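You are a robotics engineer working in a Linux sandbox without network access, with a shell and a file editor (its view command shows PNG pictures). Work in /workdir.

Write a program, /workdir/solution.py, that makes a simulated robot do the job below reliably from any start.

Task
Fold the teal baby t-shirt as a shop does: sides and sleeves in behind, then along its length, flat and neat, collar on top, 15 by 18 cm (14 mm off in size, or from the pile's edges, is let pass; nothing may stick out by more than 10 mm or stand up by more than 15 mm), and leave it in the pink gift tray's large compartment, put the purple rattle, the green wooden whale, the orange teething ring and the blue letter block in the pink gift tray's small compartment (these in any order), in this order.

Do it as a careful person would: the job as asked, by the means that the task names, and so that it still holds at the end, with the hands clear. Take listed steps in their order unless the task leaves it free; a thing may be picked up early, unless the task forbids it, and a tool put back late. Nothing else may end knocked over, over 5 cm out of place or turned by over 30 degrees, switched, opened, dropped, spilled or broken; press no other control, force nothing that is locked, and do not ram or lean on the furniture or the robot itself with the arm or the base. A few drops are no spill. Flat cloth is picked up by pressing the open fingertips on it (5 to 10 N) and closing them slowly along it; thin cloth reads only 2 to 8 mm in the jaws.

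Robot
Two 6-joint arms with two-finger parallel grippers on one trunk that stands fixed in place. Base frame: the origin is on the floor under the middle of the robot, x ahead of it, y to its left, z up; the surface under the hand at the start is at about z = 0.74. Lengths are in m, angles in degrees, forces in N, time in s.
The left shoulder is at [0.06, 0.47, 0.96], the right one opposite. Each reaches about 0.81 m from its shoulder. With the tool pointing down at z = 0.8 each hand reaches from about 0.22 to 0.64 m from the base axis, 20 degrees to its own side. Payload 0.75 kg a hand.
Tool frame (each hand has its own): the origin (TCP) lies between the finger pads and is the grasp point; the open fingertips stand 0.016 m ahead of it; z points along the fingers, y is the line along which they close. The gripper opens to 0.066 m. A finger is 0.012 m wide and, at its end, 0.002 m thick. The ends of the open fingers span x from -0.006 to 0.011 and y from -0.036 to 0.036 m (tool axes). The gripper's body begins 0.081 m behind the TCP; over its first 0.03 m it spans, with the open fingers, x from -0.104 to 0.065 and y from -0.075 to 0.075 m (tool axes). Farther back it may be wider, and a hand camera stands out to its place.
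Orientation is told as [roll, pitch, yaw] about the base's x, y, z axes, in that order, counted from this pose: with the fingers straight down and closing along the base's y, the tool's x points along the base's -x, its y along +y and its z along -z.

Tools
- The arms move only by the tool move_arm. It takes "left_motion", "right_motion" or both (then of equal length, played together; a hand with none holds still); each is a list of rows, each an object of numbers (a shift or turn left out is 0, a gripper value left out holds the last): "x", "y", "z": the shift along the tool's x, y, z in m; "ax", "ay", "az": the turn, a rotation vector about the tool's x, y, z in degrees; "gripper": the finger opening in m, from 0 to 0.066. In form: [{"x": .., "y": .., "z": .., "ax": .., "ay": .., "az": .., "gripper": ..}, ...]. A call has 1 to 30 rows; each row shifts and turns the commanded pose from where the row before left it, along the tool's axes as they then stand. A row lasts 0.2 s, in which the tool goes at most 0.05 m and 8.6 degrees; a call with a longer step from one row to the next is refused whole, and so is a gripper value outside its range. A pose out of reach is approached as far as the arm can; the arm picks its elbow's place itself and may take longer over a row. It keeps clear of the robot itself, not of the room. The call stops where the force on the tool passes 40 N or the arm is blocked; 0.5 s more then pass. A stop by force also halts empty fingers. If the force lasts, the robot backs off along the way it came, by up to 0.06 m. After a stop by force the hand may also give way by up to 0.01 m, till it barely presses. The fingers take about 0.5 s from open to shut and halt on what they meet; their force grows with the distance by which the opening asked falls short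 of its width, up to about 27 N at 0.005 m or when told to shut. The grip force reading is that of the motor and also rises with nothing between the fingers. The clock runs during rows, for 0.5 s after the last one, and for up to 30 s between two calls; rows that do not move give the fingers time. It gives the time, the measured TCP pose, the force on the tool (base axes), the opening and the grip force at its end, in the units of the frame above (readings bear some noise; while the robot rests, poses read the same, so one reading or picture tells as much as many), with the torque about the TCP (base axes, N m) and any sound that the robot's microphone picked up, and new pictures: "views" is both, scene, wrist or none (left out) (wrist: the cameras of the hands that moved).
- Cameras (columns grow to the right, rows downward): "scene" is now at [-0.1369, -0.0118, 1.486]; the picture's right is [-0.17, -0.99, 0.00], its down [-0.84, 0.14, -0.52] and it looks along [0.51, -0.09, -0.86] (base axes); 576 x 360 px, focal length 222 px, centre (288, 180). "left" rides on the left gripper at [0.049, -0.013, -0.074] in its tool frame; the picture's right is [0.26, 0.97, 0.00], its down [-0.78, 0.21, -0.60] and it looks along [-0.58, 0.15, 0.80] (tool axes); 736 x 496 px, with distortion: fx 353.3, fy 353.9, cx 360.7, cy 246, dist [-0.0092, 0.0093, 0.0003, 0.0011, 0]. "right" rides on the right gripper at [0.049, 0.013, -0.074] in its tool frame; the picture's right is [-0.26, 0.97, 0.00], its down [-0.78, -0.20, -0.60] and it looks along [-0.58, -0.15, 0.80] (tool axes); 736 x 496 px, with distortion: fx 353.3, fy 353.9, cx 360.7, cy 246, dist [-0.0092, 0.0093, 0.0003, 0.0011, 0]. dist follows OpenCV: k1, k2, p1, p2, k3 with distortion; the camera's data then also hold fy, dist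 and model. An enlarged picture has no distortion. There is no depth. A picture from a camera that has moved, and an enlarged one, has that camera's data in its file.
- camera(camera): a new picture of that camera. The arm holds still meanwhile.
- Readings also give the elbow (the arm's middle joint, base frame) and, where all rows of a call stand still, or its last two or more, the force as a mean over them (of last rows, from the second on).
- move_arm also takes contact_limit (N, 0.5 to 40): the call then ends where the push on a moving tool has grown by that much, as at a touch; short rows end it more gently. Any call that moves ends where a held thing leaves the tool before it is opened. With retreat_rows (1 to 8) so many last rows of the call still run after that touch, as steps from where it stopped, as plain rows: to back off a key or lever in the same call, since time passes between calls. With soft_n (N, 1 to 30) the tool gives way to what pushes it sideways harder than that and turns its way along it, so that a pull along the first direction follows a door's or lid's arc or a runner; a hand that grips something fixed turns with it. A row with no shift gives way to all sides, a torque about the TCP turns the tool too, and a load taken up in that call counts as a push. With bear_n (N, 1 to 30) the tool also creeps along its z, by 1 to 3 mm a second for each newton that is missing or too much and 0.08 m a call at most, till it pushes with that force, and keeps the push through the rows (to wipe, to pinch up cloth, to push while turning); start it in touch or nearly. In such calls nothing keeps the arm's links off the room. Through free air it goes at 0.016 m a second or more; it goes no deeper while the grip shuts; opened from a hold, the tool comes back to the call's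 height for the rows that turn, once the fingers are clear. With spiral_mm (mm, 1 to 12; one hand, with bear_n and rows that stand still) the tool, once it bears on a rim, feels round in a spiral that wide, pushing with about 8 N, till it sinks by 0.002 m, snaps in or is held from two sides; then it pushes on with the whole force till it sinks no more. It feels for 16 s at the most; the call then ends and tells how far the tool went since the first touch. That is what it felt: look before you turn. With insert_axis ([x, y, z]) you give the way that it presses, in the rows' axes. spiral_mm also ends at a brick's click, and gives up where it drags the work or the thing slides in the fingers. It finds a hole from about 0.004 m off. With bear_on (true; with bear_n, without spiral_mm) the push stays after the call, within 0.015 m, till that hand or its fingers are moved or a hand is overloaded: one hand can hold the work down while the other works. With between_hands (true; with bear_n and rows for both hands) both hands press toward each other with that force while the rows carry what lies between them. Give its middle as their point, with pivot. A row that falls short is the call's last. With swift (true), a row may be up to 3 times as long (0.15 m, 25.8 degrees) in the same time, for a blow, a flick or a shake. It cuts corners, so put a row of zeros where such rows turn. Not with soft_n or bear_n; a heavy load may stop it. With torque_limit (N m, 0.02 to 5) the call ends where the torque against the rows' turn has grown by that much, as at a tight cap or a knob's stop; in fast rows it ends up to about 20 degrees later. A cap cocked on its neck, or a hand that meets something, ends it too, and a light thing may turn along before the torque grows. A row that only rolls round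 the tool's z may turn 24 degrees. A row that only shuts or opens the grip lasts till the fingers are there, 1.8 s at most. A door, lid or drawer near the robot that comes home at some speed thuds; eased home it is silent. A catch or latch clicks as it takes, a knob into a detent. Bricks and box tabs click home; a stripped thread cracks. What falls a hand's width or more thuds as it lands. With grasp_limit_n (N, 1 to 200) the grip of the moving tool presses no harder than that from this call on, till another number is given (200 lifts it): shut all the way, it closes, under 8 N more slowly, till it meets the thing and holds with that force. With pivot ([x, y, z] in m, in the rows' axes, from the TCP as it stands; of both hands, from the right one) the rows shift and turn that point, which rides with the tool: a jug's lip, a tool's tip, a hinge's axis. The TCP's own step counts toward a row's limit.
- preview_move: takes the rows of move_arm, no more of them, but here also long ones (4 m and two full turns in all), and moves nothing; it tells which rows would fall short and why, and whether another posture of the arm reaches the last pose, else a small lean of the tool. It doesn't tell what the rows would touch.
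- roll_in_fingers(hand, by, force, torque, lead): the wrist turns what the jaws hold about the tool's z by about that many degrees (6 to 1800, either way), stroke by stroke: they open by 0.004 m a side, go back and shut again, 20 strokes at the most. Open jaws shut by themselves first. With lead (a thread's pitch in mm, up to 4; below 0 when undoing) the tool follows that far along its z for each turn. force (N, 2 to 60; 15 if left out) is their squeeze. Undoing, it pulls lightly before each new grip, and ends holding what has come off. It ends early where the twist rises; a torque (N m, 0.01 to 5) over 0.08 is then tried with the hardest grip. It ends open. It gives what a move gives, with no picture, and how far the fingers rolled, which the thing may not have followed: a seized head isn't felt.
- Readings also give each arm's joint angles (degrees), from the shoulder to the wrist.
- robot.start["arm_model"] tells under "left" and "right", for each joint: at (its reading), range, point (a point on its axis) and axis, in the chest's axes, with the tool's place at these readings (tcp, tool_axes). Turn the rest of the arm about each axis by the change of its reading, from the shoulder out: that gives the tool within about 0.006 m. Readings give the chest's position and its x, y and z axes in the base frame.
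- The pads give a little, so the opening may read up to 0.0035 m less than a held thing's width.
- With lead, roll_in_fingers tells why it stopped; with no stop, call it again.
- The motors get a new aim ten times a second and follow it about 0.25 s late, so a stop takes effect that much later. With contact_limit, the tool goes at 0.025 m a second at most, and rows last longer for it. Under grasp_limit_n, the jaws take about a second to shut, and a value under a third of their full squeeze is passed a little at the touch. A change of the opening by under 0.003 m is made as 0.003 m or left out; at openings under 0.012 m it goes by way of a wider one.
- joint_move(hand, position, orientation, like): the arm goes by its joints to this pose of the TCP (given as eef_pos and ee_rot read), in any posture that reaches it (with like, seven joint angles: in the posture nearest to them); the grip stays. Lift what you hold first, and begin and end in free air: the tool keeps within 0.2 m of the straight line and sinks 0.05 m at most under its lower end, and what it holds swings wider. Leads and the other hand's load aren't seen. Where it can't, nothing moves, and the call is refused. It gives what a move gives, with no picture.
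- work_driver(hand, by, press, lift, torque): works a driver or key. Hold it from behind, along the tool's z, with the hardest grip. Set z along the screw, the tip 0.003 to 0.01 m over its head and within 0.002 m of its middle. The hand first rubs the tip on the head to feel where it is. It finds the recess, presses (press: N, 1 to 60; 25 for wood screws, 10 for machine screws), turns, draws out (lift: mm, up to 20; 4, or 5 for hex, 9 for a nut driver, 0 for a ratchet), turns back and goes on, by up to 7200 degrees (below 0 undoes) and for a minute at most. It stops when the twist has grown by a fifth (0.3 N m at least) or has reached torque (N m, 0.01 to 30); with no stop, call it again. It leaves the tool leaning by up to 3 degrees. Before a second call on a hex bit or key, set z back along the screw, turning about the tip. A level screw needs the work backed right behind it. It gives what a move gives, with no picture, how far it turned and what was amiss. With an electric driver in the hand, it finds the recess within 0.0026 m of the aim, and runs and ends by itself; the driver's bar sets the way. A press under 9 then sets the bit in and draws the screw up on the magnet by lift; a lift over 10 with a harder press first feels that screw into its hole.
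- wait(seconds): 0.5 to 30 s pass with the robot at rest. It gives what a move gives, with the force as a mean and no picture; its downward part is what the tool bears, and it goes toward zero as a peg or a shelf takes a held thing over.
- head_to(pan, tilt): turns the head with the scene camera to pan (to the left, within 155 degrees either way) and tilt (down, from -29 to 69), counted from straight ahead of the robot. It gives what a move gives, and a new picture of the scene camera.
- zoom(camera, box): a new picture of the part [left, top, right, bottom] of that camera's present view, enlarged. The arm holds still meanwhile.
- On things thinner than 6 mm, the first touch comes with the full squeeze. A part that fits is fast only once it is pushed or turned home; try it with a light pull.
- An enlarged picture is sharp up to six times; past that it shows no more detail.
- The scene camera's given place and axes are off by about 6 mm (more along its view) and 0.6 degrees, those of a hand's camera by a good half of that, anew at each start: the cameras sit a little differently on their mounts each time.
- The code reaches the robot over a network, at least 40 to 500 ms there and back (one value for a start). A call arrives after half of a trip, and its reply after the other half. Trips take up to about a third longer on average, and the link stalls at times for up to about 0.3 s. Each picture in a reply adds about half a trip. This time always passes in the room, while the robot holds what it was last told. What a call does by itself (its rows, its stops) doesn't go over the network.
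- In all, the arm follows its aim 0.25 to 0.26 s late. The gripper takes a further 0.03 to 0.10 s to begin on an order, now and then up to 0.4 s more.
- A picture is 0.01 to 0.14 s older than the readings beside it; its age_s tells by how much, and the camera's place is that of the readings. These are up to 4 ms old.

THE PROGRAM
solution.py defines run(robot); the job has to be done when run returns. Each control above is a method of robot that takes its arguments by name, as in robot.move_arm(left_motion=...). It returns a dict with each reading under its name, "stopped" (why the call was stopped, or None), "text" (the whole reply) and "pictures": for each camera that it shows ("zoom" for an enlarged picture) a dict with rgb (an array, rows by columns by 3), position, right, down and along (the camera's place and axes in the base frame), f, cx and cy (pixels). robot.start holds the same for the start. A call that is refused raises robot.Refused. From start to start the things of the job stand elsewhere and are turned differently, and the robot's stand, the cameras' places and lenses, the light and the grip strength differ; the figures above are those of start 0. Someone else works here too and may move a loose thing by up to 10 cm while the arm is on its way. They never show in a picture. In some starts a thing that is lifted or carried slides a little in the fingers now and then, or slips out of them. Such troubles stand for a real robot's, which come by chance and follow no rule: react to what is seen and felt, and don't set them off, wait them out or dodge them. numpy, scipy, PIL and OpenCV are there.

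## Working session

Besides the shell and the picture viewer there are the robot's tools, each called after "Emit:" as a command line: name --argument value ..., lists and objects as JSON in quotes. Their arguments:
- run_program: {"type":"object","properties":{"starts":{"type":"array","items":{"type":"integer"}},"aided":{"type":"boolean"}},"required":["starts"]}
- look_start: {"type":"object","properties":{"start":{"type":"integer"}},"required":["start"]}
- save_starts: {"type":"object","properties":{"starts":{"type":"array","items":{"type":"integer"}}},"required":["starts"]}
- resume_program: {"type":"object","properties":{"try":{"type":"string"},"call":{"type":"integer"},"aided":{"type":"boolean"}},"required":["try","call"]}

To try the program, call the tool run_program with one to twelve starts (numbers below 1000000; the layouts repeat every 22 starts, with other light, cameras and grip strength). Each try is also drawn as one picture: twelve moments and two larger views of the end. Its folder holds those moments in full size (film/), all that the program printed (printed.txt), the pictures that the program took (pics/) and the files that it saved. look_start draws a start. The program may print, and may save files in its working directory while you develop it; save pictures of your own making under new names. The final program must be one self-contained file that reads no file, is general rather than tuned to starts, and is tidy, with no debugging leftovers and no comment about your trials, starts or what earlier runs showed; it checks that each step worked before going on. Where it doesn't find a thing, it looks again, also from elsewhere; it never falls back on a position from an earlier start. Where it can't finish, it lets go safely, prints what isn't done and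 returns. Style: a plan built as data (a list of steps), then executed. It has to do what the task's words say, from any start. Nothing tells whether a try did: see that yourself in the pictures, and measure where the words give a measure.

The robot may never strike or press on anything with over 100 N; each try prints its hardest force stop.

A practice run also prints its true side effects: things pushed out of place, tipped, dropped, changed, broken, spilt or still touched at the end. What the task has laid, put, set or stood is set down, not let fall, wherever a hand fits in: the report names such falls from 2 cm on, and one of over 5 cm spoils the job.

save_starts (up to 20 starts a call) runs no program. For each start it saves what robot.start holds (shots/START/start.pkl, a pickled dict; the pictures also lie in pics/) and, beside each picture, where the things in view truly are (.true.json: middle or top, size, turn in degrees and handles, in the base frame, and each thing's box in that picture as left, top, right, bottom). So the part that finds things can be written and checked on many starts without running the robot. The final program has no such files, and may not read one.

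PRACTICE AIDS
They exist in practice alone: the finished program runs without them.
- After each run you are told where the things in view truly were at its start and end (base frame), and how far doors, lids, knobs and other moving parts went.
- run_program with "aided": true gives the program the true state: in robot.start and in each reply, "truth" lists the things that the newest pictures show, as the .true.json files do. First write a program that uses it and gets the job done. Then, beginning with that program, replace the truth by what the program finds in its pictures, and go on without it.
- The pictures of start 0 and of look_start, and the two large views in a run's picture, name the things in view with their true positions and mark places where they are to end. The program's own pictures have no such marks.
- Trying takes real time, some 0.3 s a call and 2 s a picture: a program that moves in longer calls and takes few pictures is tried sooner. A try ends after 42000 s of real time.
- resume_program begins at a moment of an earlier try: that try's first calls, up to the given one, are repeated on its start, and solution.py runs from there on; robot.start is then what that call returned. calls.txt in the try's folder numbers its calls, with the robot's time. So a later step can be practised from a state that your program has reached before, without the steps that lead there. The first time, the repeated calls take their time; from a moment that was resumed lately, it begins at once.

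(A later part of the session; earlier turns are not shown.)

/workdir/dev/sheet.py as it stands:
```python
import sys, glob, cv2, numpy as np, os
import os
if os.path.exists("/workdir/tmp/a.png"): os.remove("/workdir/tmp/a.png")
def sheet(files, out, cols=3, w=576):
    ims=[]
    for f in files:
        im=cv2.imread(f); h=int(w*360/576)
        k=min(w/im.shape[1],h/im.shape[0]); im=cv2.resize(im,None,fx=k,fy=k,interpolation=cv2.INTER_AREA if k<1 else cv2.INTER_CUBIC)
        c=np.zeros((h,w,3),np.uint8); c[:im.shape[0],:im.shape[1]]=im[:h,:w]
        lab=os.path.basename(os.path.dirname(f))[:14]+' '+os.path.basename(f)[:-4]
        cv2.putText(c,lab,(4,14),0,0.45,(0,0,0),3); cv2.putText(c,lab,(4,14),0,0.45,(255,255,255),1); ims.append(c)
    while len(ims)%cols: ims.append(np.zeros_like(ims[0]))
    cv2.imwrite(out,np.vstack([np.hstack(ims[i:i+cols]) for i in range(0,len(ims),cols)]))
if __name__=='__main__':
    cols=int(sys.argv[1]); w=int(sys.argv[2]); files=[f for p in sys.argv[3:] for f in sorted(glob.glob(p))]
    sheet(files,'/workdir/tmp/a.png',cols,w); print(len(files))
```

```bash
cd /workdir && cat dev/job.py
```

```text
# ------------------------------------------------------------ the work plan

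HEAD_TILT = 52
ATTEMPTS = 4
PACK_LENGTH, PACK_WIDTH, TOLERANCE = 0.18, 0.15, 0.014

# Where the things are brought so that both hands reach them.
FOLD_STATION = {"left": Frame(0.31, -0.071, 22), "right": Frame(0.301, 0.076, -12)}
PACK_STATION = Frame(0.25, 0.0, 0)
TRAY_FOR_TOYS = Frame(0.33, 0.07, 0)
TRAY_LANE = -0.345


@dataclass
class Job:
    """What is known of the work so far."""
    rig: Rig
    attempt: int = 0                            # at the present step
    folds: dict = field(default_factory=dict)   # side: line of its fold
    toys: dict = field(default_factory=dict)    # toy: frame as last seen
    pack: Frame = None
    tray: Frame = None                          # as last seen
    home: Frame = None                          # where the tray belongs


# Places over the shirt from which the left hand's camera sees its outline: u, v, height, heading, tilt.
SURVEY = [(0.03, 0.19, 0.19, -40, 0), (0.03, 0.0, 0.13, 5, 0), (0.15, 0.09, 0.09, -30, 0),
          (0.21, 0.19, 0.11, -95, 0), (0.17, 0.0, 0.11, -50, 22)]


def survey(job):
    """Look at the flat shirt with all cameras, to learn how the arms and cameras truly stand."""
    rig = job.rig
    rig.turn_head(0, HEAD_TILT)
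    park(rig, HANDS, OPEN)
    shirt = find_shirt(rig, {})
    scene_views = [rig.look(shirt.at(0.17, 0), 0.65)]
    hand_views = {hand: [] for hand in HANDS}
    for hand in HANDS:
        for u, v, height, heading, tilt in SURVEY:
            tip = shirt.at(u, v * SIDE[hand], height)
            tip[0] = max(tip[0], 0.28)
            rig.go({hand: rig.arms[hand].leaned(tip, orient(heading * SIDE[hand], tilt))}, step=0.04, rest=1)
            hand_views[hand].append(rig.look_with(hand))
        park(rig, [hand])
    scene_views.append(rig.look(shirt.at(0.17, 0), 0.65))
    agreement = rig.calibrate(scene_views, hand_views, shirt)
    if min(agreement) < 0.5 or np.mean(agreement) < 0.85:
        raise Failure("the cameras do not agree on where the shirt lies")


# ---- the tray

def find_tray(job):
    for view in search(job.rig, job.tray.at(0.06, 0) if job.tray else vec(0.48, -0.3, TABLE), 0.7):
        tray, share = locate_tray(view)
        job.rig.keep(view, 'tray'); job.rig.note('tray', tray, round(share, 2), job.rig.thing('large compartment'))  #dbg
        if share > 0.5:
            break
    else:
        raise Failure("the tray is not to be seen")
    job.tray = tray
    return tray


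def drag_tray(job, goal, within=0.012, beyond=0.0):
    """Take the tray by its right wall and slide it to the goal; with beyond, round by that far beyond it."""
    rig, arm = job.rig, job.rig.arms["right"]

    def pose(at):
        return {"right": arm.level(at.at(0.04, -0.0935, 0.03), at.angle)}

    for _ in range(3):
        tray = find_tray(job)
        if tray.near(goal, within, 4):
            return
        lower(rig, pose(tray), [0.055, 0.032], 0.03)
        rig.go(pose(tray), step=0.01)
        rig.jaws(["right"], [0.015, 0.0, 0.0], grasp_limit_n=15)
        if 0.001 < rig.opening("right") < 0.008:
            way = [Frame(*goal.at(beyond, v)[:2], goal.angle) for v in (goal.local(tray.origin)[1], 0)] if beyond else []
            rig.go(*[pose(a.toward(b, k)) for a, b in zip([tray, *way], [*way, goal]) for k in (1 / 3, 2 / 3, 1)],
                   step=0.016, spin=3)
            rig.settle(["right"], 0.003, (1, 1, 0), 1)
            job.tray = goal
        rig.jaws(["right"], [0.024, 0.024], grasp_limit_n=200)
        withdraw(rig, ["right"])
    if not find_tray(job).near(goal, 2 * within, 8):
        raise Failure("the tray does not get to its place")


def make_room(job):
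    """Move the tray and the toys out of the space that the folding needs."""
    tray = find_tray(job)
    job.home = job.home or tray
    if tray.carry(TRAY_OUTLINE)[:, 1].max() > TRAY_LANE + 0.105:
        drag_tray(job, Frame(np.clip(tray.origin[0], 0.36, 0.5), TRAY_LANE, 0))
    pack = PACK_STATION.carry(rectangle(0, PACK_LENGTH, 0.11))
    clear_toys(job, [pack, *[station.carry(SHIRT) for station in FOLD_STATION.values()]], 0.012)


def bring_tray_for_toys(job):
    clear_toys(job, [TRAY_FOR_TOYS.carry(TRAY_OUTLINE)], 0.025)
    drag_tray(job, TRAY_FOR_TOYS)


def return_tray(job):
    drag_tray(job, job.home, 0.015)


# ---- the shirt

FOLD_AT = vec(0.03, 0.24)           # where along the shirt a side fold is measured: by the hem, by the sleeve
HALF_WIDTH = vec(0.066, 0.073)      # to aim at there; the folds give a little when the pack is lifted, most at the hem

# The way of the hem to the shoulders: u, height, share of the skew. Its top sets where the fold falls.
HEM_WAY = [(0.15, 0.15, 0), (0.21, 0.14, 0), (0.27, 0.105, -0.4), (0.31, 0.06, -0.8), (0.33, 0.026, -1)]


def bring_shirt(job, goal, spots):
    for within in (0.012, 0.018, 0.025):
        shirt = find_shirt(job.rig, job.folds)
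        if shirt.near(goal, within, 4):
            return shirt
        slide(job.rig, shirt, goal, spots)
    raise Failure("the shirt does not slide to its place")


def fold_side(job, hand):
    """Fold a side with its sleeve onto the back: this hand takes the cuff, the other one the seam by the hem."""
    rig, side, other = job.rig, SIDE[hand], OTHER[hand]
    if job.folds:
        shirt = bring_shirt(job, FOLD_STATION[hand], {other: (0.07, 0.02 * side, 0.004, 90 * side),
                                                      hand: (0.25, 0.1 * side, 0.004, -45 * side)})
        shirt, line = measure_fold(rig, shirt, job.folds, -side)
        job.folds[-side] = job.folds[-side] if line is None else line
        wanted = HALF_WIDTH + np.clip(HALF_WIDTH - np.polyval(job.folds[-side], FOLD_AT), -0.003, 0.003)
    else:
        shirt = bring_shirt(job, FOLD_STATION[hand], {h: (0.19, 0.09 * SIDE[h], 0.004, -45 * SIDE[h]) for h in HANDS})
        wanted = HALF_WIDTH
    depth = 0.016 + 0.003 * job.attempt
    grasps, creases = {}, {}
    for h, (u, v), skew in ((other, (0.018, 0.1356), 0), (hand, (0.229, 0.197), 32)):
        out = unit(shirt.angle + side * (90 + skew))
        point = shirt.at(u, side * v, 0.002) - out * depth
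        axes = rolled(orient(shirt.angle + side * skew), out, 8)
        grasps[h] = point, out, rig.arms[h].leaned(point + 0.01 * out, axes, shirt.angle)[1]
        creases[h] = shirt.local(point)

    def ends(lines, high=0.0):
        (hem_u, hem_v), (cuff_u, cuff_v) = creases[other], creases[hand]
        seam = shirt.at(hem_u, 2 * side * lines[0] - hem_v, (0.022 if job.folds else 0.018) + high)
        cuff = shirt.at(cuff_u, 2 * side * lines[1] - cuff_v, (0.02 if job.folds else 0.012) + high)
        return {other: (seam, rolled(rig.arms[other].level(seam, shirt.angle)[1], side * shirt.v, -25)),
                hand: rig.arms[hand].level(cuff, shirt.angle - 32 * side, 42)}

    pinch(rig, grasps, depth + 0.007, 6)
    carry_over(rig, ends(wanted + vec(0.012, 0.016), 0.006), {other: 0.95, hand: 0.8})
    for _ in range(3):
        shirt, line = measure_fold(rig, shirt, job.folds, side)
        excess = np.zeros(2) if line is None else np.polyval(line, FOLD_AT) - wanted
        lines = vec(*[side * (shirt.local(rig.arms[h].aim[0]) + creases[h])[1] / 2 for h in (other, hand)])
        lines = np.maximum(lines - np.clip(0.9 * excess, 0, 0.008), wanted - vec(0.002, 0))
        rig.note('wanted', wanted, 'lines', lines, 'tilts', [rig.lean(e[1]) for e in ends(lines).values()])  #dbg
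        rig.go(ends(lines), step=0.008)
        if excess.max() < 0.004:
            break
    rig.jaws(HANDS, [0.012, 0.016, 0.016])
    withdraw(rig, HANDS)
    shirt, line = measure_fold(rig, shirt, job.folds, side)
    rig.shirt_truth(shirt)  #dbg
    if line is None or np.polyval(line, FOLD_AT).max() > 0.1:
        raise Failure("the side has not stayed folded")
    job.folds[side] = line


def find_pack(job):
    view = job.rig.look(job.pack.at(0.09, 0), 0.45)
    job.pack, length, width = measure_pack(view, job.pack, TABLE + 0.008)
    job.rig.keep(view, 'pack'); job.rig.note('pack', job.pack, 'len %.3f wid %.3f' % (length, width)); job.rig.shirt_truth(job.pack)  #dbg
    return length, width


def facing(rig, frame, u, v, height, skew=0.0, roll=0.0):
    """Poses of both hands side by side at u, closing along u. With a skew they close toward the near corners."""
    poses = {}
    for hand in HANDS:
        heading = frame.angle - (90 + skew) * SIDE[hand]
        axes = rolled(orient(heading, 30), unit(heading - 90 * SIDE[hand]), roll)
        poses[hand] = rig.arms[hand].leaned(frame.at(u, v + 0.045 * SIDE[hand], height), axes, frame.angle)
    return poses


def pinch_near_end(job, frame, v, depth, height):
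    """Pinch up the near end of the cloth with both hands. Returns the skew that keeps them off the robot."""
    rig, depth = job.rig, depth + 0.003 * job.attempt
    skew = next((skew for skew in (0, 8, 16) if all(rig.arms[hand].has_room(pose, 0.003 * job.attempt) for hand, pose
                                                    in facing(rig, frame, 0.005, v, height, skew, 8).items())), 24)
    pinch(rig, {hand: (tip, -unit(frame.angle - skew * SIDE[hand]), axes)
                for hand, (tip, axes) in facing(rig, frame, depth, v, height, skew, 8).items()}, depth + 0.008, 7)
    rig.note('skew', skew)  #dbg
    return skew


def fold_length(job):
    """Take the hem at both sides and lay it on the shoulders."""
    rig, shirt = job.rig, find_shirt(job.rig, job.folds)
    hem, shoulders = np.polyval(job.folds[1] - job.folds[-1], [0.01, 0.33]) / 2
    skew = pinch_near_end(job, shirt, hem, 0.022, 0.005)
    rig.go(facing(rig, shirt, 0.025, hem, 0.09, skew), step=0.012)
    view = rig.look(shirt.at(0.17, 0), 0.6)
    points = view.points(cloth_edge(view, count=400), CLOTH)
    shirt, share = fit_outline(points[shirt.local(points)[:, 0] > 0.13], folded_outline(job.folds), shirt, 0.006)
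    rig.keep(view, 'lifted'); rig.note('lifted', shirt, share)  #dbg
    rig.go(*[facing(rig, shirt, u, shoulders, height, skew * share) for u, height, share in HEM_WAY], step=0.014)
    check_hold(rig, HANDS)
    rig.settle(HANDS, 0.003, (1, 1, 0), 1)
    rig.snap('laid', shirt.at(0.27, 0), 0.4); rig.shirt_truth(shirt)  #dbg
    rig.jaws(HANDS, [0.014, 0.03, 0.03])
    rig.go({hand: rig.arms[hand].leaned(tip + vec(0, 0.015 * SIDE[hand], 0.07), axes)
            for hand in HANDS for tip, axes in [rig.arms[hand].aim]}, step=0.02)
    park(rig, HANDS)
    job.pack = Frame(*shirt.at(0.175, 0)[:2], shirt.angle)
    length, width = find_pack(job)
    if length > PACK_LENGTH + 0.045:
        raise Failure("the hem has not stayed on the shoulders")


def bring_pack(job):
    for _ in range(3):
        find_pack(job)
        if job.pack.near(PACK_STATION, 0.012, 6):
            return
        slide(job.rig, job.pack, PACK_STATION, {"left": (0.08, 0.012, 0.012, -45)})
        job.pack = PACK_STATION
    raise Failure("the folded shirt does not slide to its place")


# The way of the pack's folded end into the tray, u and height: the pack turns over as it is drawn across the rim.
LAY_IN = [(-0.135, 0.17), (-0.107, 0.155), (-0.05, 0.11), (-0.01, 0.07), (0.025, 0.035), (0.058, 0.017)]


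def lay_in(job):
    """Lift the pack by its folded end and lay it in the large compartment, collar on top."""
    rig = job.rig
    find_pack(job)
    drag_tray(job, Frame(*(TRAY_FOR_SHIRT.origin + (job.pack.origin - PACK_STATION.origin) * (0, 1, 0))[:2], 0), 0.008)
    pack, tray, depth = job.pack, job.tray, 0.03 + 0.003 * job.attempt

    def poses(at, u, height, roll=0):
        return {hand: rig.arms[hand].leaned(at.at(u, 0.048 * SIDE[hand], height), rolled(
            orient(heading, 30), -at.u, roll), heading) for hand in HANDS for heading in [at.angle - 90 * SIDE[hand]]}

    pinch(rig, {hand: (tip, -pack.u, axes) for hand, (tip, axes) in poses(pack, depth, 0.008, 9).items()},
          depth + 0.01, 8)
    rig.go(poses(pack, 0.015, 0.04), poses(pack, 0.02, 0.12), poses(pack, 0.02, 0.2), step=0.015)
    rig.snap('hang', pack.at(0.02, 0, 0.12), 0.45)  #dbg
    rig.go(poses(tray, LAY_IN[0][0], 0.22), step=0.02, spin=4)
    check_hold(rig, HANDS)
    rig.go(*[poses(tray, u, height) for u, height in LAY_IN], step=0.012)
    rig.settle(HANDS, 0.003, (1, 1, 0), 1)
    rig.jaws(HANDS, [0.016, 0.03, 0.04, 0.04])
    rig.go(poses(tray, 0.06, 0.05), poses(tray, 0.06, 0.13), step=0.012)
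    park(rig, HANDS)
#dbg{
    rig.snap('done', tray.at(0, 0), 0.35); rig.shirt_truth(tray)
    rig.go({'right': rig.arms['right'].leaned(tray.at(0.06, -0.02, 0.16), orient(tray.angle))}, opening=OPEN, step=0.04, rest=1); rig.snap_hand('top', 'right')
    rig.go({'right': rig.arms['right'].leaned(tray.at(-0.06, -0.02, 0.16), orient(tray.angle, -15))}, step=0.04, rest=1); rig.snap_hand('top', 'right')
    park(rig, ['right'])
#dbg}


# ---- the toys

def footprint(toy, frame):
    return hull(frame.carry(toy.shapes[0])[:, :2])


def find_toy(job, toy):
    """Look for a toy with the scene camera, and with the left hand's where the robot hides the table."""
    rig = job.rig
    last = job.toys[toy].origin if toy in job.toys else vec(0.45, 0.35, TABLE)
    for view in search(rig, last, 0.8):
        frame, _ = locate(view, toy)
        if frame:
            view = rig.look(frame.origin, 0.3)
            closer, share = locate(view, toy)
            rig.keep(view, toy.name.split()[-1]); rig.note(toy.name, closer, round(share, 2), rig.thing(toy.name))  #dbg
            job.toys[toy] = closer or frame
            return job.toys[toy]
    for y in (0.5, 0.36, 0.22, 0.08):
        rig.go({"left": (vec(0.27, y, TABLE + 0.13), orient(0, -25))}, opening=OPEN, step=0.04, rest=1)
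        frame, _ = locate(rig.look_with("left"), toy)
        if frame:
            job.toys[toy] = frame
            return frame
    raise Failure(f"the {toy.name} is not to be seen")


def jaw_opening(toy):
    return min(OPEN, toy.width + 0.024)


def grip_pose(toy, frame, axes, opening, floor=0.0):
    """The pose in which the fingers flank the toy's middle and stay off the ground."""
    middle = toy.shapes[0][:, 2].mean()
    height = max(toy.grip, 0.002 + abs(axes[2, 1]) * opening / 2 + abs(axes[2, 0]) * 0.008)
    return frame.at(0, 0, floor + middle) + axes[:, 2] * (middle - height) / -axes[2, 2], axes


def choose_grip(job, toy, frame):
    """The most upright pose in reach for gripping the toy, with its fingers clear of the things around."""
    arm, opening = job.rig.arms["left"], jaw_opening(toy)
    others = [footprint(other, seen) for other, seen in job.toys.items() if other is not toy]
    others.append(footprint(TRAY, job.tray))
    azimuth, options = bearing(frame.origin - arm.shoulder), []
    for heading in frame.angle + np.arange(0, 360, toy.period):
        if abs(wrap(heading - azimuth)) > 115:
            continue
        for skew, lean in product((0, -20, 20) if toy.period > 45 else (0,), range(0, 49, 3)):
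            if options and lean + abs(skew) > min(cost for cost, _ in options):
                continue
            for toward in {azimuth, 180, heading + skew, heading + skew + 180}:
                axes = turn(np.radians(lean) * unit(toward - 90)) @ orient(heading + skew)
                pose = grip_pose(toy, frame, axes, opening)
                if arm.reaches(pose) and arm.has_room(pose):
                    fingers = [(pose[0] + side * (opening / 2 + 0.004) * axes[:, 1])[:2] for side in (1, -1)]
                    crowding = max(max(inside(fingers, other).max() + 0.012, 0) for other in others)
                    options.append((max(lean, 3 * lean - 66) + abs(skew) + 90 * abs(axes[2, 1]) + 3000 * crowding
                                    + abs(wrap(heading - azimuth)) / 15, pose))
    if not options:
        raise Failure(f"the {toy.name} is out of reach")
    return min(options, key=lambda option: option[0])[1]


def pick(job, toy):
    """Grip a toy and lift it a little. Returns the tool's pitch along the toy."""
    rig, arm = job.rig, job.rig.arms["left"]
    pose = choose_grip(job, toy, job.toys[toy])
    for _ in range(4):
        tip, axes = pose
        hover = tip + 0.03 * UP - 0.045 * axes[:, 2], axes
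        stepped_back = hover[0] + 0.025 * axes[:, 0], axes
        hover = arm.leaned(*(stepped_back if arm.has_room(stepped_back) else hover))
        rig.go({"left": arm.leaned(hover[0] + 0.04 * UP, axes)}, {"left": hover}, opening=OPEN, step=0.04, rest=1)
        view = rig.look_with("left")
        frame, share = locate(view, toy)
        rig.keep(view, 'hover'); rig.note('hover', frame, round(share, 2))  #dbg
        if frame is None:
            raise Failure(f"the {toy.name} is no longer where it was")
        job.toys[toy], pose = frame, choose_grip(job, toy, frame)
        if share > 0.6 and np.linalg.norm(pose[0] - tip) < 0.015:
            break
    tip, axes = pose
    rig.note('grip lean', rig.lean(axes), 'roll %.0f' % np.degrees(axes[2, 1]))  #dbg
    rig.go({"left": (tip - 0.04 * axes[:, 2], axes)}, opening=jaw_opening(toy), step=0.02)
    rig.settle(["left"], 0.002, (1, 1, 0), 1)
    rig.go({"left": pose}, step=0.008)
    rig.settle(["left"], 0.003, tries=1)
    rig.jaws(["left"], [toy.width + 0.006, 0.0, 0.0], grasp_limit_n=20)
    rig.untrim(["left"])
    rig.go({"left": arm.leaned(tip + 0.03 * UP, axes)}, step=0.015)
    rig.snap_hand('held', 'left')  #dbg
    if abs(rig.opening("left") - toy.width) > 0.01:
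        raise Failure(f"the hand has missed the {toy.name}")
    return np.degrees(np.arcsin(-axes[2, 0]))


def set_down(job, toy, frame, pitch, floor=0.0, by_way_of=()):
    """Carry the gripped toy over the points to the frame, and let go of it on the ground."""
    rig, arm = job.rig, job.rig.arms["left"]
    axes = arm.leaned(frame.at(0, 0, floor + toy.grip), orient(frame.angle, pitch))[1]
    tip, axes = grip_pose(toy, frame, axes, toy.width, floor)
    high = tip[2] + 0.066
    way = [(rig.arms["left"].aim[0], rig.arms["left"].aim[1]), *[(point, axes) for point in by_way_of], (tip, axes)]
    rig.go(*[{"left": arm.leaned(vec(*point[:2], high + 0.008), turned)} for point, turned in way], step=0.025)
    rig.settle(["left"], 0.002, (1, 1, 0), 2)
    rig.snap('over', tip, 0.3)  #dbg
    if abs(rig.opening("left") - toy.width) > 0.01:
        raise Failure(f"the {toy.name} has slipped from the hand")
    for height in (0.03, 0.012, 0.0):
        rig.go({"left": (tip + height * UP, axes)}, step=0.01)
        miss = rig.where("left")[0] - arm.aim[0]
        if miss[2] > 0.014:
            raise Failure(f"the {toy.name} has met something on its way down")
        arm.trim = np.clip(arm.trim - miss * (0.6, 0.6, 0), -0.012, 0.012)
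    rig.settle(["left"], 0.002, (0, 0, 1), 1)
    rig.snap_hand('down', 'left')  #dbg
    rig.jaws(["left"], [min(OPEN, rig.opening("left") + 0.012)] * 2, grasp_limit_n=200)
    rig.go({"left": (tip - 0.03 * axes[:, 2], axes)}, {"left": arm.leaned(tip - 0.03 * axes[:, 2] + 0.06 * UP, axes)},
           step=0.015)
    rig.untrim(["left"])
    job.toys[toy] = frame


def free_spot(job, toy):
    """The nearest place left of the work space that is well clear of the other toys."""
    spots = [vec(x, y, TABLE) for x in np.arange(0.33, 0.54, 0.02) for y in np.arange(0.33, 0.52, 0.02)]

    def cost(spot):
        room = min(-inside(spot[:2], footprint(other, seen))[0] for other, seen in job.toys.items() if other is not toy)
        return np.linalg.norm(spot - job.toys[toy].origin) - 20 * min(room, 0.07)

    return Frame(*min(spots, key=cost)[:2], 0)


def clear_toys(job, outlines, margin):
    """Set those toys aside that lie within the margin of any of the outlines."""
    for toy in TOYS:
        find_toy(job, toy)
    for toy in TOYS:
        if any(inside(footprint(toy, job.toys[toy]), outline[:, :2]).max() > -margin for outline in outlines):
            pitch = pick(job, toy)
            set_down(job, toy, free_spot(job, toy), pitch)
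    park(job.rig, ["left"])


def is_stowed(job, toy):
    """Whether the scene camera shows the toy down in the small compartment."""
    view = job.rig.look(job.tray.at(0.166, 0), 0.3)
    job.rig.keep(view, 'stowed'); job.rig.note(job.rig.thing(toy.name))  #dbg
    pixels = blob(view, toy)
    return pixels is not None and inside(job.tray.local(view.points(pixels.mean(0), TABLE + 0.02)), SMALL)[0] > 0


def stow(job, toy):
    """Put a toy in its place in the small compartment."""
    rig, tray = job.rig, find_tray(job)
    if not is_stowed(job, toy):
        find_toy(job, toy)
        pitch = pick(job, toy)
        if not -20 < pitch < 35:
            set_down(job, toy, free_spot(job, toy), pitch)
            pitch = pick(job, toy)
        set_down(job, toy, Frame(*tray.at(*toy.place)[:2], tray.angle), np.clip(pitch, 0, 15), FLOOR,
                 [tray.at(toy.place[0], 0.16)])
        park(rig, ["left"])
        if not is_stowed(job, toy):
            raise Failure(f"the {toy.name} is not in the small compartment")


# ---- running it

def let_go(rig):
    """Lower what the hands hold until it rests, open them and take them away."""
    low = [hand for hand in HANDS if rig.where(hand)[0][2] < 0.95 or abs(rig.where(hand)[0][1]) < 0.4]
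    holding = [hand for hand in low if rig.reply[hand + "_grasp_force"] > 5 and rig.opening(hand) > 0.0002]
    if holding:
        drop = min(rig.where(hand)[0][2] for hand in holding) - TABLE - 0.008
        rig.go(rig.shifted(holding, -max(drop, 0) * UP), step=0.01, contact_limit=12, may_stop=True)
    for hand in low:
        rig.jaws([hand], [min(OPEN, rig.opening(hand) + 0.016)] * 2, grasp_limit_n=200, may_stop=True)
    if low:
        withdraw(rig, low)


def make_plan():
    """The steps in their order: what each is for, the function that does and checks it, and its arguments."""
    return [
        ("survey the flat shirt", survey),
        ("make room for the folding", make_room),
        ("fold the left side and sleeve in", fold_side, "left"),
        ("fold the right side and sleeve in", fold_side, "right"),
        ("fold the shirt along its length", fold_length),
        ("bring the folded shirt near", bring_pack),
        ("lay the shirt in the large compartment", lay_in),
        ("bring the tray to the toys", bring_tray_for_toys),
        *[(f"put the {toy.name} in the small compartment", stow, toy) for toy in TOYS],
        ("put the tray back", return_tray),
    ]


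def carry_out(job, purpose, action, *arguments):
    """Do a step, afresh where it fails. Returns whether it is done."""
    for job.attempt in range(ATTEMPTS):
        job.rig.note('STEP', purpose, job.attempt); save_job(job, purpose)  #dbg
        try:
            action(job, *arguments)
            return True
        except (Failure, job.rig.robot.Refused) as trouble:
            print(f"Trying to {purpose}: {trouble}")
            job.rig.note('FAILED', trouble)  #dbg
            try:
                let_go(job.rig)
            except (Failure, job.rig.robot.Refused) as trouble:
                print(f"Taking the hands away: {trouble}")
    return False


def run(robot):
    job, plan = Job(Rig(robot)), make_plan()
    job, plan = dev_setup(robot)  #dbg
    for number, step in enumerate(plan):
        if not carry_out(job, *step):
            print("Not done:", "; ".join(purpose for purpose, *_ in plan[number:]))
            return
    print("Done.")
#dbg{
def save_job(job, purpose):
    rig = job.rig
    F = lambda f: f and (*f.origin[:2], f.angle)
    state = dict(purpose=purpose, reply={k: v for k, v in rig.reply.items() if k not in ('pictures', 'truth')}, arms={h: dict(a.__dict__) for h, a in rig.arms.items()}, scene_errors=rig.scene_errors,
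                 folds=job.folds, toys={t.name: F(f) for t, f in job.toys.items()}, frames={k: F(getattr(job, k)) for k in ('pack', 'tray', 'home')}, calls=CALLS[0])
    with open('job.pkl', 'ab') as f: pickle.dump(state, f)
    rig.note('CALL', CALLS[0])
CALLS = [0]
class Counting:
    def __init__(self, robot): self.__dict__['robot'] = robot
    def __getattr__(self, name):
        v = getattr(self.robot, name)
        if name in ('start', 'Refused'): return v
        def call(**kw):
            CALLS[0] += 1
            return v(**kw)
        return call
def load_job(robot, folder, calls):
    with open('/workdir/runs/%s/job.pkl' % folder, 'rb') as f:
        while True:
            st = pickle.load(f)
            if st['calls'] == calls: break
    rig = Rig.__new__(Rig); rig.robot = Counting(robot); rig.reply = st['reply']; rig.scene_errors = st['scene_errors']; CALLS[0] = calls
    rig.arms = {}
    for h, d in st['arms'].items(): rig.arms[h] = Arm.__new__(Arm); rig.arms[h].__dict__.update(d)
    rig.t0 = time.time(); rig.count = 0; rig.truth = None
    rig.turn_head(0, HEAD_TILT)
    job = Job(rig, 0, st['folds'], {t: Frame(*st['toys'][t.name]) for t in TOYS if t.name in st['toys']}, *[f and Frame(*f) for f in st['frames'].values()])
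    return job, st['purpose']
#dbg}
```

```bash
cd /workdir && cat dev/x1.py; cat dev/things.py
```

```text
def tr(rig, tag, frame, at=None, width=0.4):
    rig.snap(tag, frame.at(0.09, 0) if at is None else at, width); rig.note(tag); rig.shirt_truth(frame)

def top_views(rig, tray, tag):
    for u, tilt in ((-0.1, -5),):
        rig.go({'right': rig.arms['right'].leaned(tray.at(u, -0.03, 0.17), orient(tray.angle, tilt))}, step=0.04, rest=1, opening=OPEN); rig.snap_hand(tag, 'right')
    park(rig, ['right'])
    with open('frames.pkl', 'ab') as f: pickle.dump((tag, *tray.origin[:2], tray.angle), f)

def lay_in(job):
    rig = job.rig
    P = VARIANTS[start_no() % 2]; rig.note(P)
    length, _ = find_pack(job)
    drag_tray(job, Frame(*job.pack.at(length + 0.113, 0)[:2], job.pack.angle), 0.008, 0.025)
    find_pack(job)
    pack, tray = job.pack, job.tray
    skew = pinch_near_end(job, pack, 0, P['depth'], 0.008)
    tr(rig, 'pinched', pack)
    H = P['H']
    rig.go(facing(rig, pack, 0.02, 0, 0.045, skew), facing(rig, pack, 0.07, 0, H + 0.012, skew / 2), facing(rig, tray, -0.13, 0, H + 0.006), step=0.012)
    tr(rig, 'roll', pack)
    rig.go(facing(rig, tray, -0.06, 0, H, -skew / 2), step=0.012)
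    tr(rig, 'wall', pack)
    rig.go(facing(rig, tray, 0.0, 0, 0.065, -skew), step=0.012)
    tr(rig, 'rim', tray, tray.at(-0.08, 0))
    end = 0.068
    rig.go(facing(rig, tray, 0.04, 0, 0.035, -skew), facing(rig, tray, end, 0, 0.018, -skew), step=0.012)
    rig.settle(HANDS, 0.003, (1, 1, 0), 1)
    tr(rig, 'in', tray, tray.at(0, 0))
    rig.play({h: [(*facing(rig, tray, end + o / 2 * P['follow'], 0, 0.018 + o * 0.2, -skew)[h], o) for o in (0.014, 0.024, 0.032, 0.032)] for h in HANDS})
    rig.go(facing(rig, tray, end + 0.016 * P['follow'], 0, 0.06, -skew), facing(rig, tray, 0.05, 0, 0.13, -skew), step=0.012)
    park(rig, HANDS)
    tr(rig, 'done', tray, tray.at(0, 0), 0.35)
    top_views(rig, tray, 'top')

VARIANTS = {0: dict(depth=0.024, H=0.11, follow=0.3),
            1: dict(depth=0.024, H=0.085, follow=0.3)}
ATTEMPTS = 2


# ------------------------------------------------------- the tray and toys

def prism(outline, height):
    return np.array([(u, v, z) for u, v in outline for z in (0, height)])


def rectangle(near, far, half_width):
    return np.array([(near, -half_width), (far, -half_width), (far, half_width), (near, half_width)])


def balls(centres, radius):
    """Points on balls that rest on the ground."""
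    sphere = [np.cos(rise) * unit(around) + np.sin(rise) * UP
              for around in range(0, 360, 30) for rise in np.radians([-60, -30, 0, 30, 60])]
    return np.concatenate([vec(u, v, radius) + radius * np.array(sphere) for u, v in centres])


@dataclass(eq=False)
class Thing:
    """A rigid thing. Its frame has the origin under the place to grip and u along its length."""
    name: str
    hues: tuple         # OpenCV hue: middle and half range
    saturation: tuple   # the least, for its colour and for pale parts
    shapes: list        # its corner points, for each way that it can lie
    period: float       # it can be gripped again after this turn
    width: float = 0    # between the jaws
    grip: float = 0     # height of the fingertips
    place: tuple = ()   # in the tray's frame


RIM, FLOOR = 0.05, 0.004
TRAY_OUTLINE = rectangle(-0.111, 0.225, 0.095)      # the origin is the middle of the large compartment
LARGE, SMALL = rectangle(-0.107, 0.107, 0.092), rectangle(0.109, 0.223, 0.092)
WHALE = np.array([(0.023, 0.004), (0.018, 0.012), (0.009, 0.016), (-0.022, 0.016), (-0.032, 0.008), (-0.04, -0.013),
                  (-0.03, -0.016), (0.003, -0.016), (0.015, -0.012), (0.022, -0.005)])
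TRAY = Thing("pink gift tray", (174, 12), (62, 62), [prism(TRAY_OUTLINE, RIM)], 180)
TOYS = [
    Thing("purple rattle", (139, 14), (80, 80), [balls([(-0.033, 0), (0.033, 0)], 0.0168)], 180, 0.015, 0.005,
          (0.166, -0.06)),
    Thing("green wooden whale", (61, 12), (105, 105), [prism(WHALE, 0.02), prism(WHALE * (1, -1), 0.02)], 180, 0.032, 0.005,
          (0.166, -0.014)),
    Thing("orange teething ring", (12, 4), (150, 150), [balls([0.018 * unit(a)[:2] for a in range(0, 360, 30)], 0.008)], 15,
          0.052, 0.003, (0.143, 0.044)),
    Thing("blue letter block", (109, 8), (80, 30), [prism(rectangle(-0.018, 0.018, 0.018), 0.036)], 90, 0.036, 0.012,
          (0.197, 0.046)),
]


def inside(points, polygon):
    """How far 2D points lie inside a polygon; negative outside."""
    contour = np.asarray(polygon, np.float32)
    return np.array([cv2.pointPolygonTest(contour, (float(u), float(v)), True) for u, v in np.atleast_2d(points)])


def colour_mask(view, thing):
    """Pixels of the thing's colour, with the paler ones of its hue right beside them."""
    hue, saturation, value = cv2.split(cv2.cvtColor(cv2.GaussianBlur(view.rgb, (0, 0), 0.7), cv2.COLOR_RGB2HSV))
    hued = abs(wrap(hue - float(thing.hues[0]), 180)) <= thing.hues[1]
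    strong = (hued & (saturation > thing.saturation[0]) & (value > 55)).astype(np.uint8)
    return strong | (cv2.dilate(strong, box(9)) & hued & (saturation > thing.saturation[1]) & (value > 90))


def blob(view, thing):
    """The pixels of the largest patch of the thing's colour on the table, and of the patches close to it."""
    mask = cv2.morphologyEx(cv2.morphologyEx(colour_mask(view, thing), cv2.MORPH_CLOSE, box(3)), cv2.MORPH_OPEN, box(3))
    count, labels, stats, centres = cv2.connectedComponentsWithStats(mask)
    if count < 2:
        return None
    points = view.points(centres[1:], TABLE + 0.015)
    areas = stats[1:, 4] * ((points - view.place) @ view.axes[:, 2] / view.focal[0]) ** 2
    areas *= (points[:, 1] > -0.56) & (np.hypot(points[:, 0], points[:, 1]) < 1.05) & (stats[1:, 4] > 12)
    if areas.max() < 0.0002:
        return None
    close = np.linalg.norm(points - points[areas.argmax()], axis=1) < np.ptp(thing.shapes[0][:, 0])
    return np.argwhere(np.isin(labels, 1 + np.flatnonzero(close & (areas > 0.05 * areas.max()))))[:, ::-1]


def hull(points):
    return points[cv2.convexHull(points.astype(np.float32), returnPoints=False)[:, 0]].astype(float)


def perimeter(polygon):
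    return np.cumsum([0, *np.linalg.norm(np.roll(polygon, -1, 0) - polygon, axis=1)])


def unhidden(view, pixels):
    """Those of the pixels that border neither on the robot nor on the picture's edge."""
    hsv = cv2.cvtColor(cv2.GaussianBlur(view.rgb, (0, 0), 1.2), cv2.COLOR_RGB2HSV)
    robot = cv2.morphologyEx(((hsv[..., 2] < 85) & (hsv[..., 1] < 75)).astype(np.uint8), cv2.MORPH_OPEN, box(7))
    robot[[0, -1]], robot[:, [0, -1]] = 1, 1
    col, row = np.round(pixels).astype(int).T
    return pixels[cv2.dilate(robot, box(9))[row, col] == 0]


def locate(view, thing, floor=0.0):
    """The thing's frame and the share of its silhouette that the picture confirms, or (None, 0)."""
    pixels = blob(view, thing)
    if pixels is None:
        return None, 0
    seen = hull(pixels)
    marks = perimeter(seen)
    outline = unhidden(view, np.column_stack(
        [np.interp(np.linspace(0, marks[-1], 60, False), marks, [*side, side[0]]) for side in seen.T]))
    if len(outline) < 12:
        return None, 0
    middle = view.points(pixels.mean(0), TABLE + floor + thing.shapes[0][:, 2].mean())[0]
    scale = 0.002 * view.focal[0] / ((middle - view.place) @ view.axes[:, 2])

    def silhouette(state, shape):
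        return hull(view.pixels(Frame(*state).carry(shape) + floor * UP))

    def fit(shape, angle):
        guess = vec(*(middle - shape[:, 0].mean() * unit(angle))[:2], angle)
        return least_squares(lambda state: outline_distance(outline, silhouette(state, shape)) / scale, guess,
                             x_scale=[0.01, 0.01, 10], loss="soft_l1", max_nfev=15)

    turns = np.arange(0, 360 if len(thing.shapes) > 1 else thing.period, 45)
    best, shape = min(((fit(shape, angle), shape) for shape in thing.shapes for angle in turns),
                      key=lambda pair: pair[0].cost)
    whole = min(1, marks[-1] / perimeter(silhouette(best.x, shape))[-1])
    return Frame(*best.x[:2], wrap(best.x[2])), whole * np.sum(abs(best.fun) < 2) / 60


def locate_tray(view):
    """As locate, with the divider telling the tray's ends apart."""
    tray, share = locate(view, TRAY)
    if tray is None:
        return None, 0
    pink = colour_mask(view, TRAY)

    def divider(frame):
        pixels = view.pixels([frame.at(0.108, v, 0.04) for v in np.linspace(-0.06, 0.06, 13)])
        col, row = np.clip(np.round(pixels), 0, vec(*pink.shape[::-1]) - 1).astype(int).T
        return pink[row, col].mean()

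    turned = Frame(*tray.at(2 * TRAY_OUTLINE[:, 0].mean(), 0)[:2], wrap(tray.angle + 180))
    return max(tray, turned, key=divider), share
```

```bash
cd /workdir && cat dev/show.sh dev/lg.sh; ls runs/028_start27 | head -80; dev/lg.sh 028 'fold the shirt along' | cut -c1-260
```

```text
#!/bin/bash
# usage: show.sh RUN tag... ; a row of pictures for each start of the run (tag:n takes the n-th of that tag, -1 the last)
cd /workdir; r=$1; shift; files=""
for d in runs/${r}_start*; do for t in "$@"; do n=${t#*:}; [ "$n" = "$t" ] && n=-1
f=$(python3 -c "import glob;g=sorted(glob.glob('$d/d???_${t%%:*}.jpg'));print(g[$n] if len(g)>max($n,-1-($n)) else 'tmp/none.jpg')"); files="$files $f"; done; done
[ -f tmp/none.jpg ] || python3 -c "import cv2,numpy as np;cv2.imwrite('tmp/none.jpg',np.zeros((36,57,3),np.uint8))"
python3 dev/sheet.py ${COLS:-4} ${W:-480} $files
#!/bin/bash
# usage: lg.sh RUN FROM
for d in /workdir/runs/$1_start*; do echo == $(basename $d); sed -n "/STEP $2/,\$p" $d/log.txt | grep '^#' | grep -v '# tray' | sed 's/array//g; s/Frame//; s/^# //; s/truth //; s/  */ /g; s/\[ /[/g' | cut -c1-${3:-150}; done
calls.txt
d001_shirt.jpg
d002_tray.jpg
d003_tray.jpg
d004_tray.jpg
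d005_rattle.jpg
d006_whale.jpg
d007_ring.jpg
d008_block.jpg
d009_shirt.jpg
d010_shirt.jpg
d011_press_r.jpg
d012_press_l.jpg
d013_shut_r.jpg
d014_shut_l.jpg
d015_fold.jpg
d016_fold.jpg
d017_shirt.jpg
d018_shirt.jpg
d019_fold.jpg
d020_press_l.jpg
d021_press_r.jpg
d022_shut_l.jpg
d023_shut_r.jpg
d024_fold.jpg
d025_fold.jpg
d026_fold.jpg
d027_shirt.jpg
d028_press_l.jpg
d029_press_r.jpg
d030_shut_l.jpg
d031_shut_r.jpg
d032_lifted.jpg
d033_laid.jpg
d034_pack.jpg
d035_pack.jpg
d036_pack.jpg
d037_pack.jpg
d038_tray.jpg
d039_tray.jpg
d040_pack.jpg
d041_press_l.jpg
d042_press_r.jpg
d043_shut_l.jpg
d044_shut_r.jpg
d045_pinched.jpg
d046_roll.jpg
d047_wall.jpg
d048_rim.jpg
d049_in.jpg
d050_done.jpg
d051_top_r.jpg
film
film.png
frames.pkl
job.pkl
log.txt
pics
printed.txt
solution.py
trace.pkl
views.pkl
== 028_start27
STEP fold the shirt along its length 0
CALL 115
shirt (0.2922, 0.0847, -15.6) 1.0
skew 16
lifted (0.2750, 0.0955, -17.2) 1.0
top 0.779 corners [343 -75] [343 71] [194 76] [189 -66] own [345 -14 17] [350 38 21] [276 -50 8] [288 52 10] neck [349 -5]
pack (0.4590, 0.0439, -20.8) len 0.178 wid 0.156
top 0.776 corners [154 -71] [138 75] [-11 65] [-1 -78] own [149 -11 4] [155 41 8] [84 -53 9] [85 50 12] neck [154 0]
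STEP bring the folded shirt near 0
CALL 135
pack (0.4592, 0.0435, -20.6) len 0.178 wid 0.155
top 0.776 corners [154 -71] [138 75] [-11 65] [-2 -78] own [149 -11 4] [154 40 8] [84 -53 9] [84 50 12] neck [154 -1]
pack (0.2465, -0.0007, 1.6) len 0.173 wid 0.152
top 0.772 corners [-1 -71] [155 -71] [146 77] [-4 72] own [152 -10 4] [159 38 8] [86 -50 9] [90 54 10] neck [158 0]
STEP lay the shirt in the large compartment 0
CALL 147
{'depth': 0.024, 'H': 0.085, 'follow': 0.3}
pack (0.2465, -0.0009, 1.6) len 0.173 wid 0.152
top 0.772 corners [-2 -71] [155 -71] [146 77] [-5 72] own [152 -9 4] [159 38 8] [86 -50 9] [90 54 10] neck [158 0]
pack (0.2464, -0.0008, 1.6) len 0.172 wid 0.152
top 0.772 corners [-1 -71] [150 -74] [146 77] [-4 72] own [152 -10 4] [158 38 7] [86 -50 9] [90 54 10] neck [157 0]
skew 24
pinched
top 0.772 corners [7 -69] [145 -71] [138 76] [0 60] own [142 -10 4] [147 38 8] [76 -49 9] [81 55 10] neck [149 0]
roll
top 0.843 corners [88 -70] [155 -68] [164 67] [101 73] own [151 -10 4] [158 33 6] [91 -46 21] [109 55 16] neck [153 -3]
wall
top 0.839 corners [219 -66] [219 65] [135 78] [122 -72] own [149 -10 5] [158 33 6] [135 -47 51] [146 55 45] neck [153 -1]
rim
top 0.816 corners [-10 -65] [-3 74] [-116 88] [-134 -49] own [-112 -15 19] [-112 48 18] [-81 -40 21] [-70 61 13] neck [-137 15]
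in
top 0.782 corners [57 -64] [61 69] [-73 90] [-92 -55] own [-66 -17 12] [-61 49 10] [-26 -39 19] [-16 59 13] neck [-91 14]
done
top 0.786 corners [65 -56] [65 60] [-77 92] [-97 -54] own [-70 -17 12] [-65 50 9] [-32 -39 18] [-21 61 13] neck [-95 15]
== 028_start34
STEP fold the shirt along its length 0
CALL 115
shirt (0.2940, 0.0821, -15.3) 0.99
skew 0
lifted (0.2749, 0.0929, -16.3) 0.996309963099631
top 0.781 corners [347 -85] [353 64] [203 68] [198 -75] own [348 -26 28] [347 5 36] [286 -58 7] [300 39 9] neck [356 -7]
pack (0.4594, 0.0335, -16.7) len 0.179 wid 0.157
top 0.776 corners [153 -75] [161 60] [-1 67] [2 -75] own [160 -11 6] [165 18 2] [89 -52 8] [96 46 11] neck [156 4]
STEP bring the folded shirt near 0
CALL 135
pack (0.4596, 0.0336, -16.8) len 0.178 wid 0.157
top 0.776 corners [153 -74] [161 60] [-1 67] [2 -75] own [159 -11 6] [165 18 2] [89 -52 8] [96 46 11] neck [156 5]
pack (0.2469, 0.0004, 3.1) len 0.173 wid 0.157
top 0.772 corners [0 -72] [151 -77] [166 59] [2 71] own [159 -12 6] [167 15 1] [88 -51 8] [99 46 10] neck [157 3]
STEP lay the shirt in the large compartment 0
CALL 147
{'depth': 0.024, 'H': 0.11, 'follow': 0.3}
pack (0.2470, 0.0002, 2.9) len 0.173 wid 0.157
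top 0.772 corners [0 -71] [151 -76] [165 59] [2 71] own [159 -11 6] [167 15 1] [88 -51 8] [98 47 10] neck [156 4]
pack (0.2469, 0.0003, 3.0) len 0.174 wid 0.157
top 0.772 corners [0 -71] [151 -76] [165 59] [2 71] own [159 -12 6] [167 15 1] [89 -51 8] [99 47 10] neck [157 4]
skew 24
pinched
top 0.771 corners [8 -68] [144 -75] [141 75] [9 66] own [145 -14 6] [152 17 2] [82 -51 7] [89 48 10] neck [149 5]
roll
top 0.864 corners [103 -72] [170 -66] [170 67] [116 76] own [152 -15 4] [165 10 1] [108 -46 30] [126 48 21] neck [155 2]
wall
top 0.859 corners [229 -69] [235 65] [146 77] [138 -77] own [156 -26 7] [160 14 2] [150 -49 53] [161 46 39] neck [157 4]
rim
top 0.815 corners [-4 -71] [-1 61] [-118 78] [-139 -60] own [-109 -45 26] [-109 21 18] [-85 -52 31] [-80 44 14] neck [-131 13]
in
top 0.779 corners [68 -70] [63 61] [-80 77] [-84 -78] own [-62 -51 8] [-61 20 12] [-29 -55 21] [-30 41 14] neck [-91 7]
done
top 0.781 corners [68 -66] [65 56] [-85 79] [-88 -77] own [-66 -49 8] [-66 22 11] [-35 -53 22] [-36 42 14] neck [-94 9]
```

View /workdir/tmp/a.png

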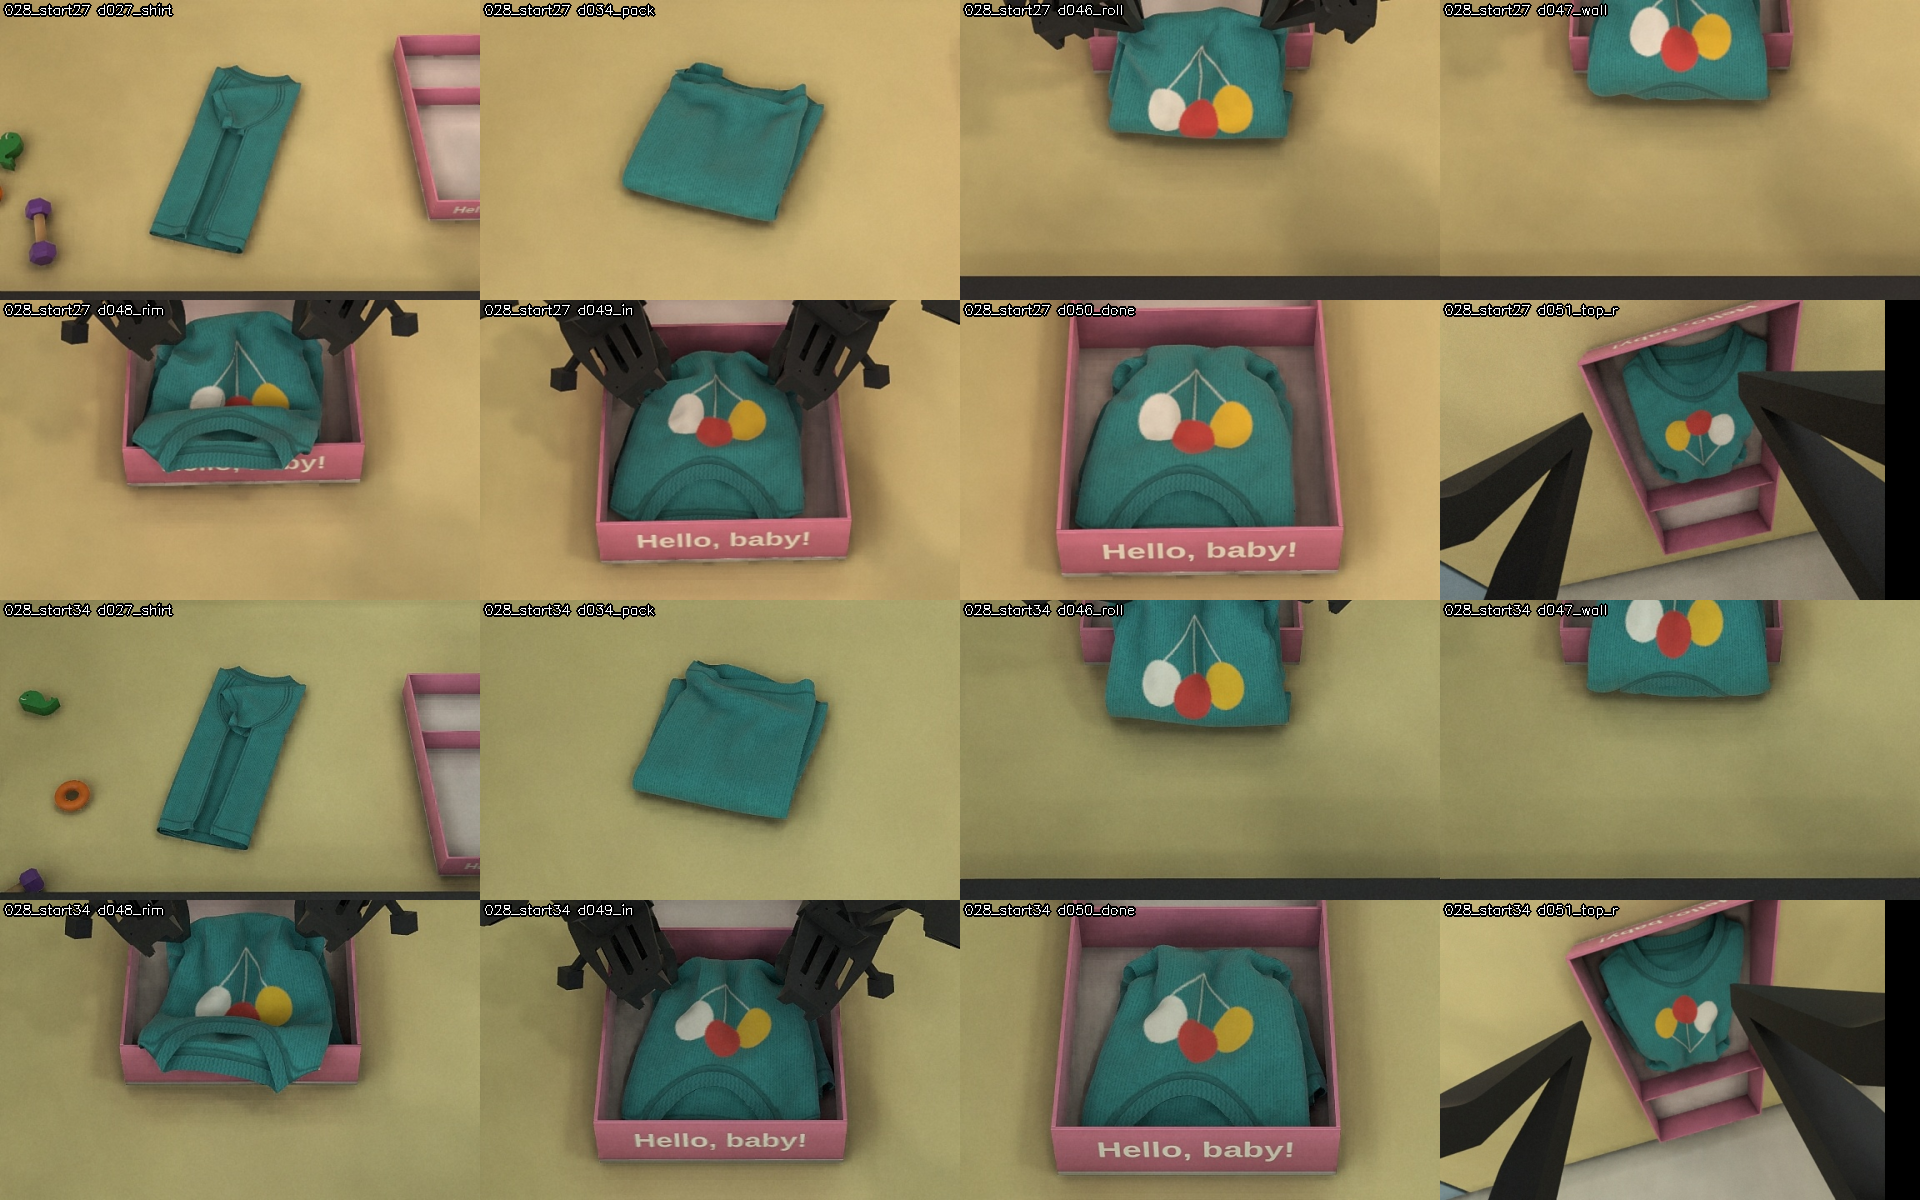

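```bash
cd /workdir && ls runs | tail -12; COLS=4 W=480 dev/show.sh 028 shut_l shut_r press_l pinched; cp tmp/a.png tmp/b.png; python3 dev/sheet.py 4 480 runs/025_start*/d*_done.jpg runs/027_start*/d*_done.jpg runs/022_start*/d*_done.jpg
```

```text
021_start39
022_start34
022_start39
023_start39
024_start39
025_start27
025_start34
026_start39
027_start27
027_start34
028_start27
028_start34
8
5
```

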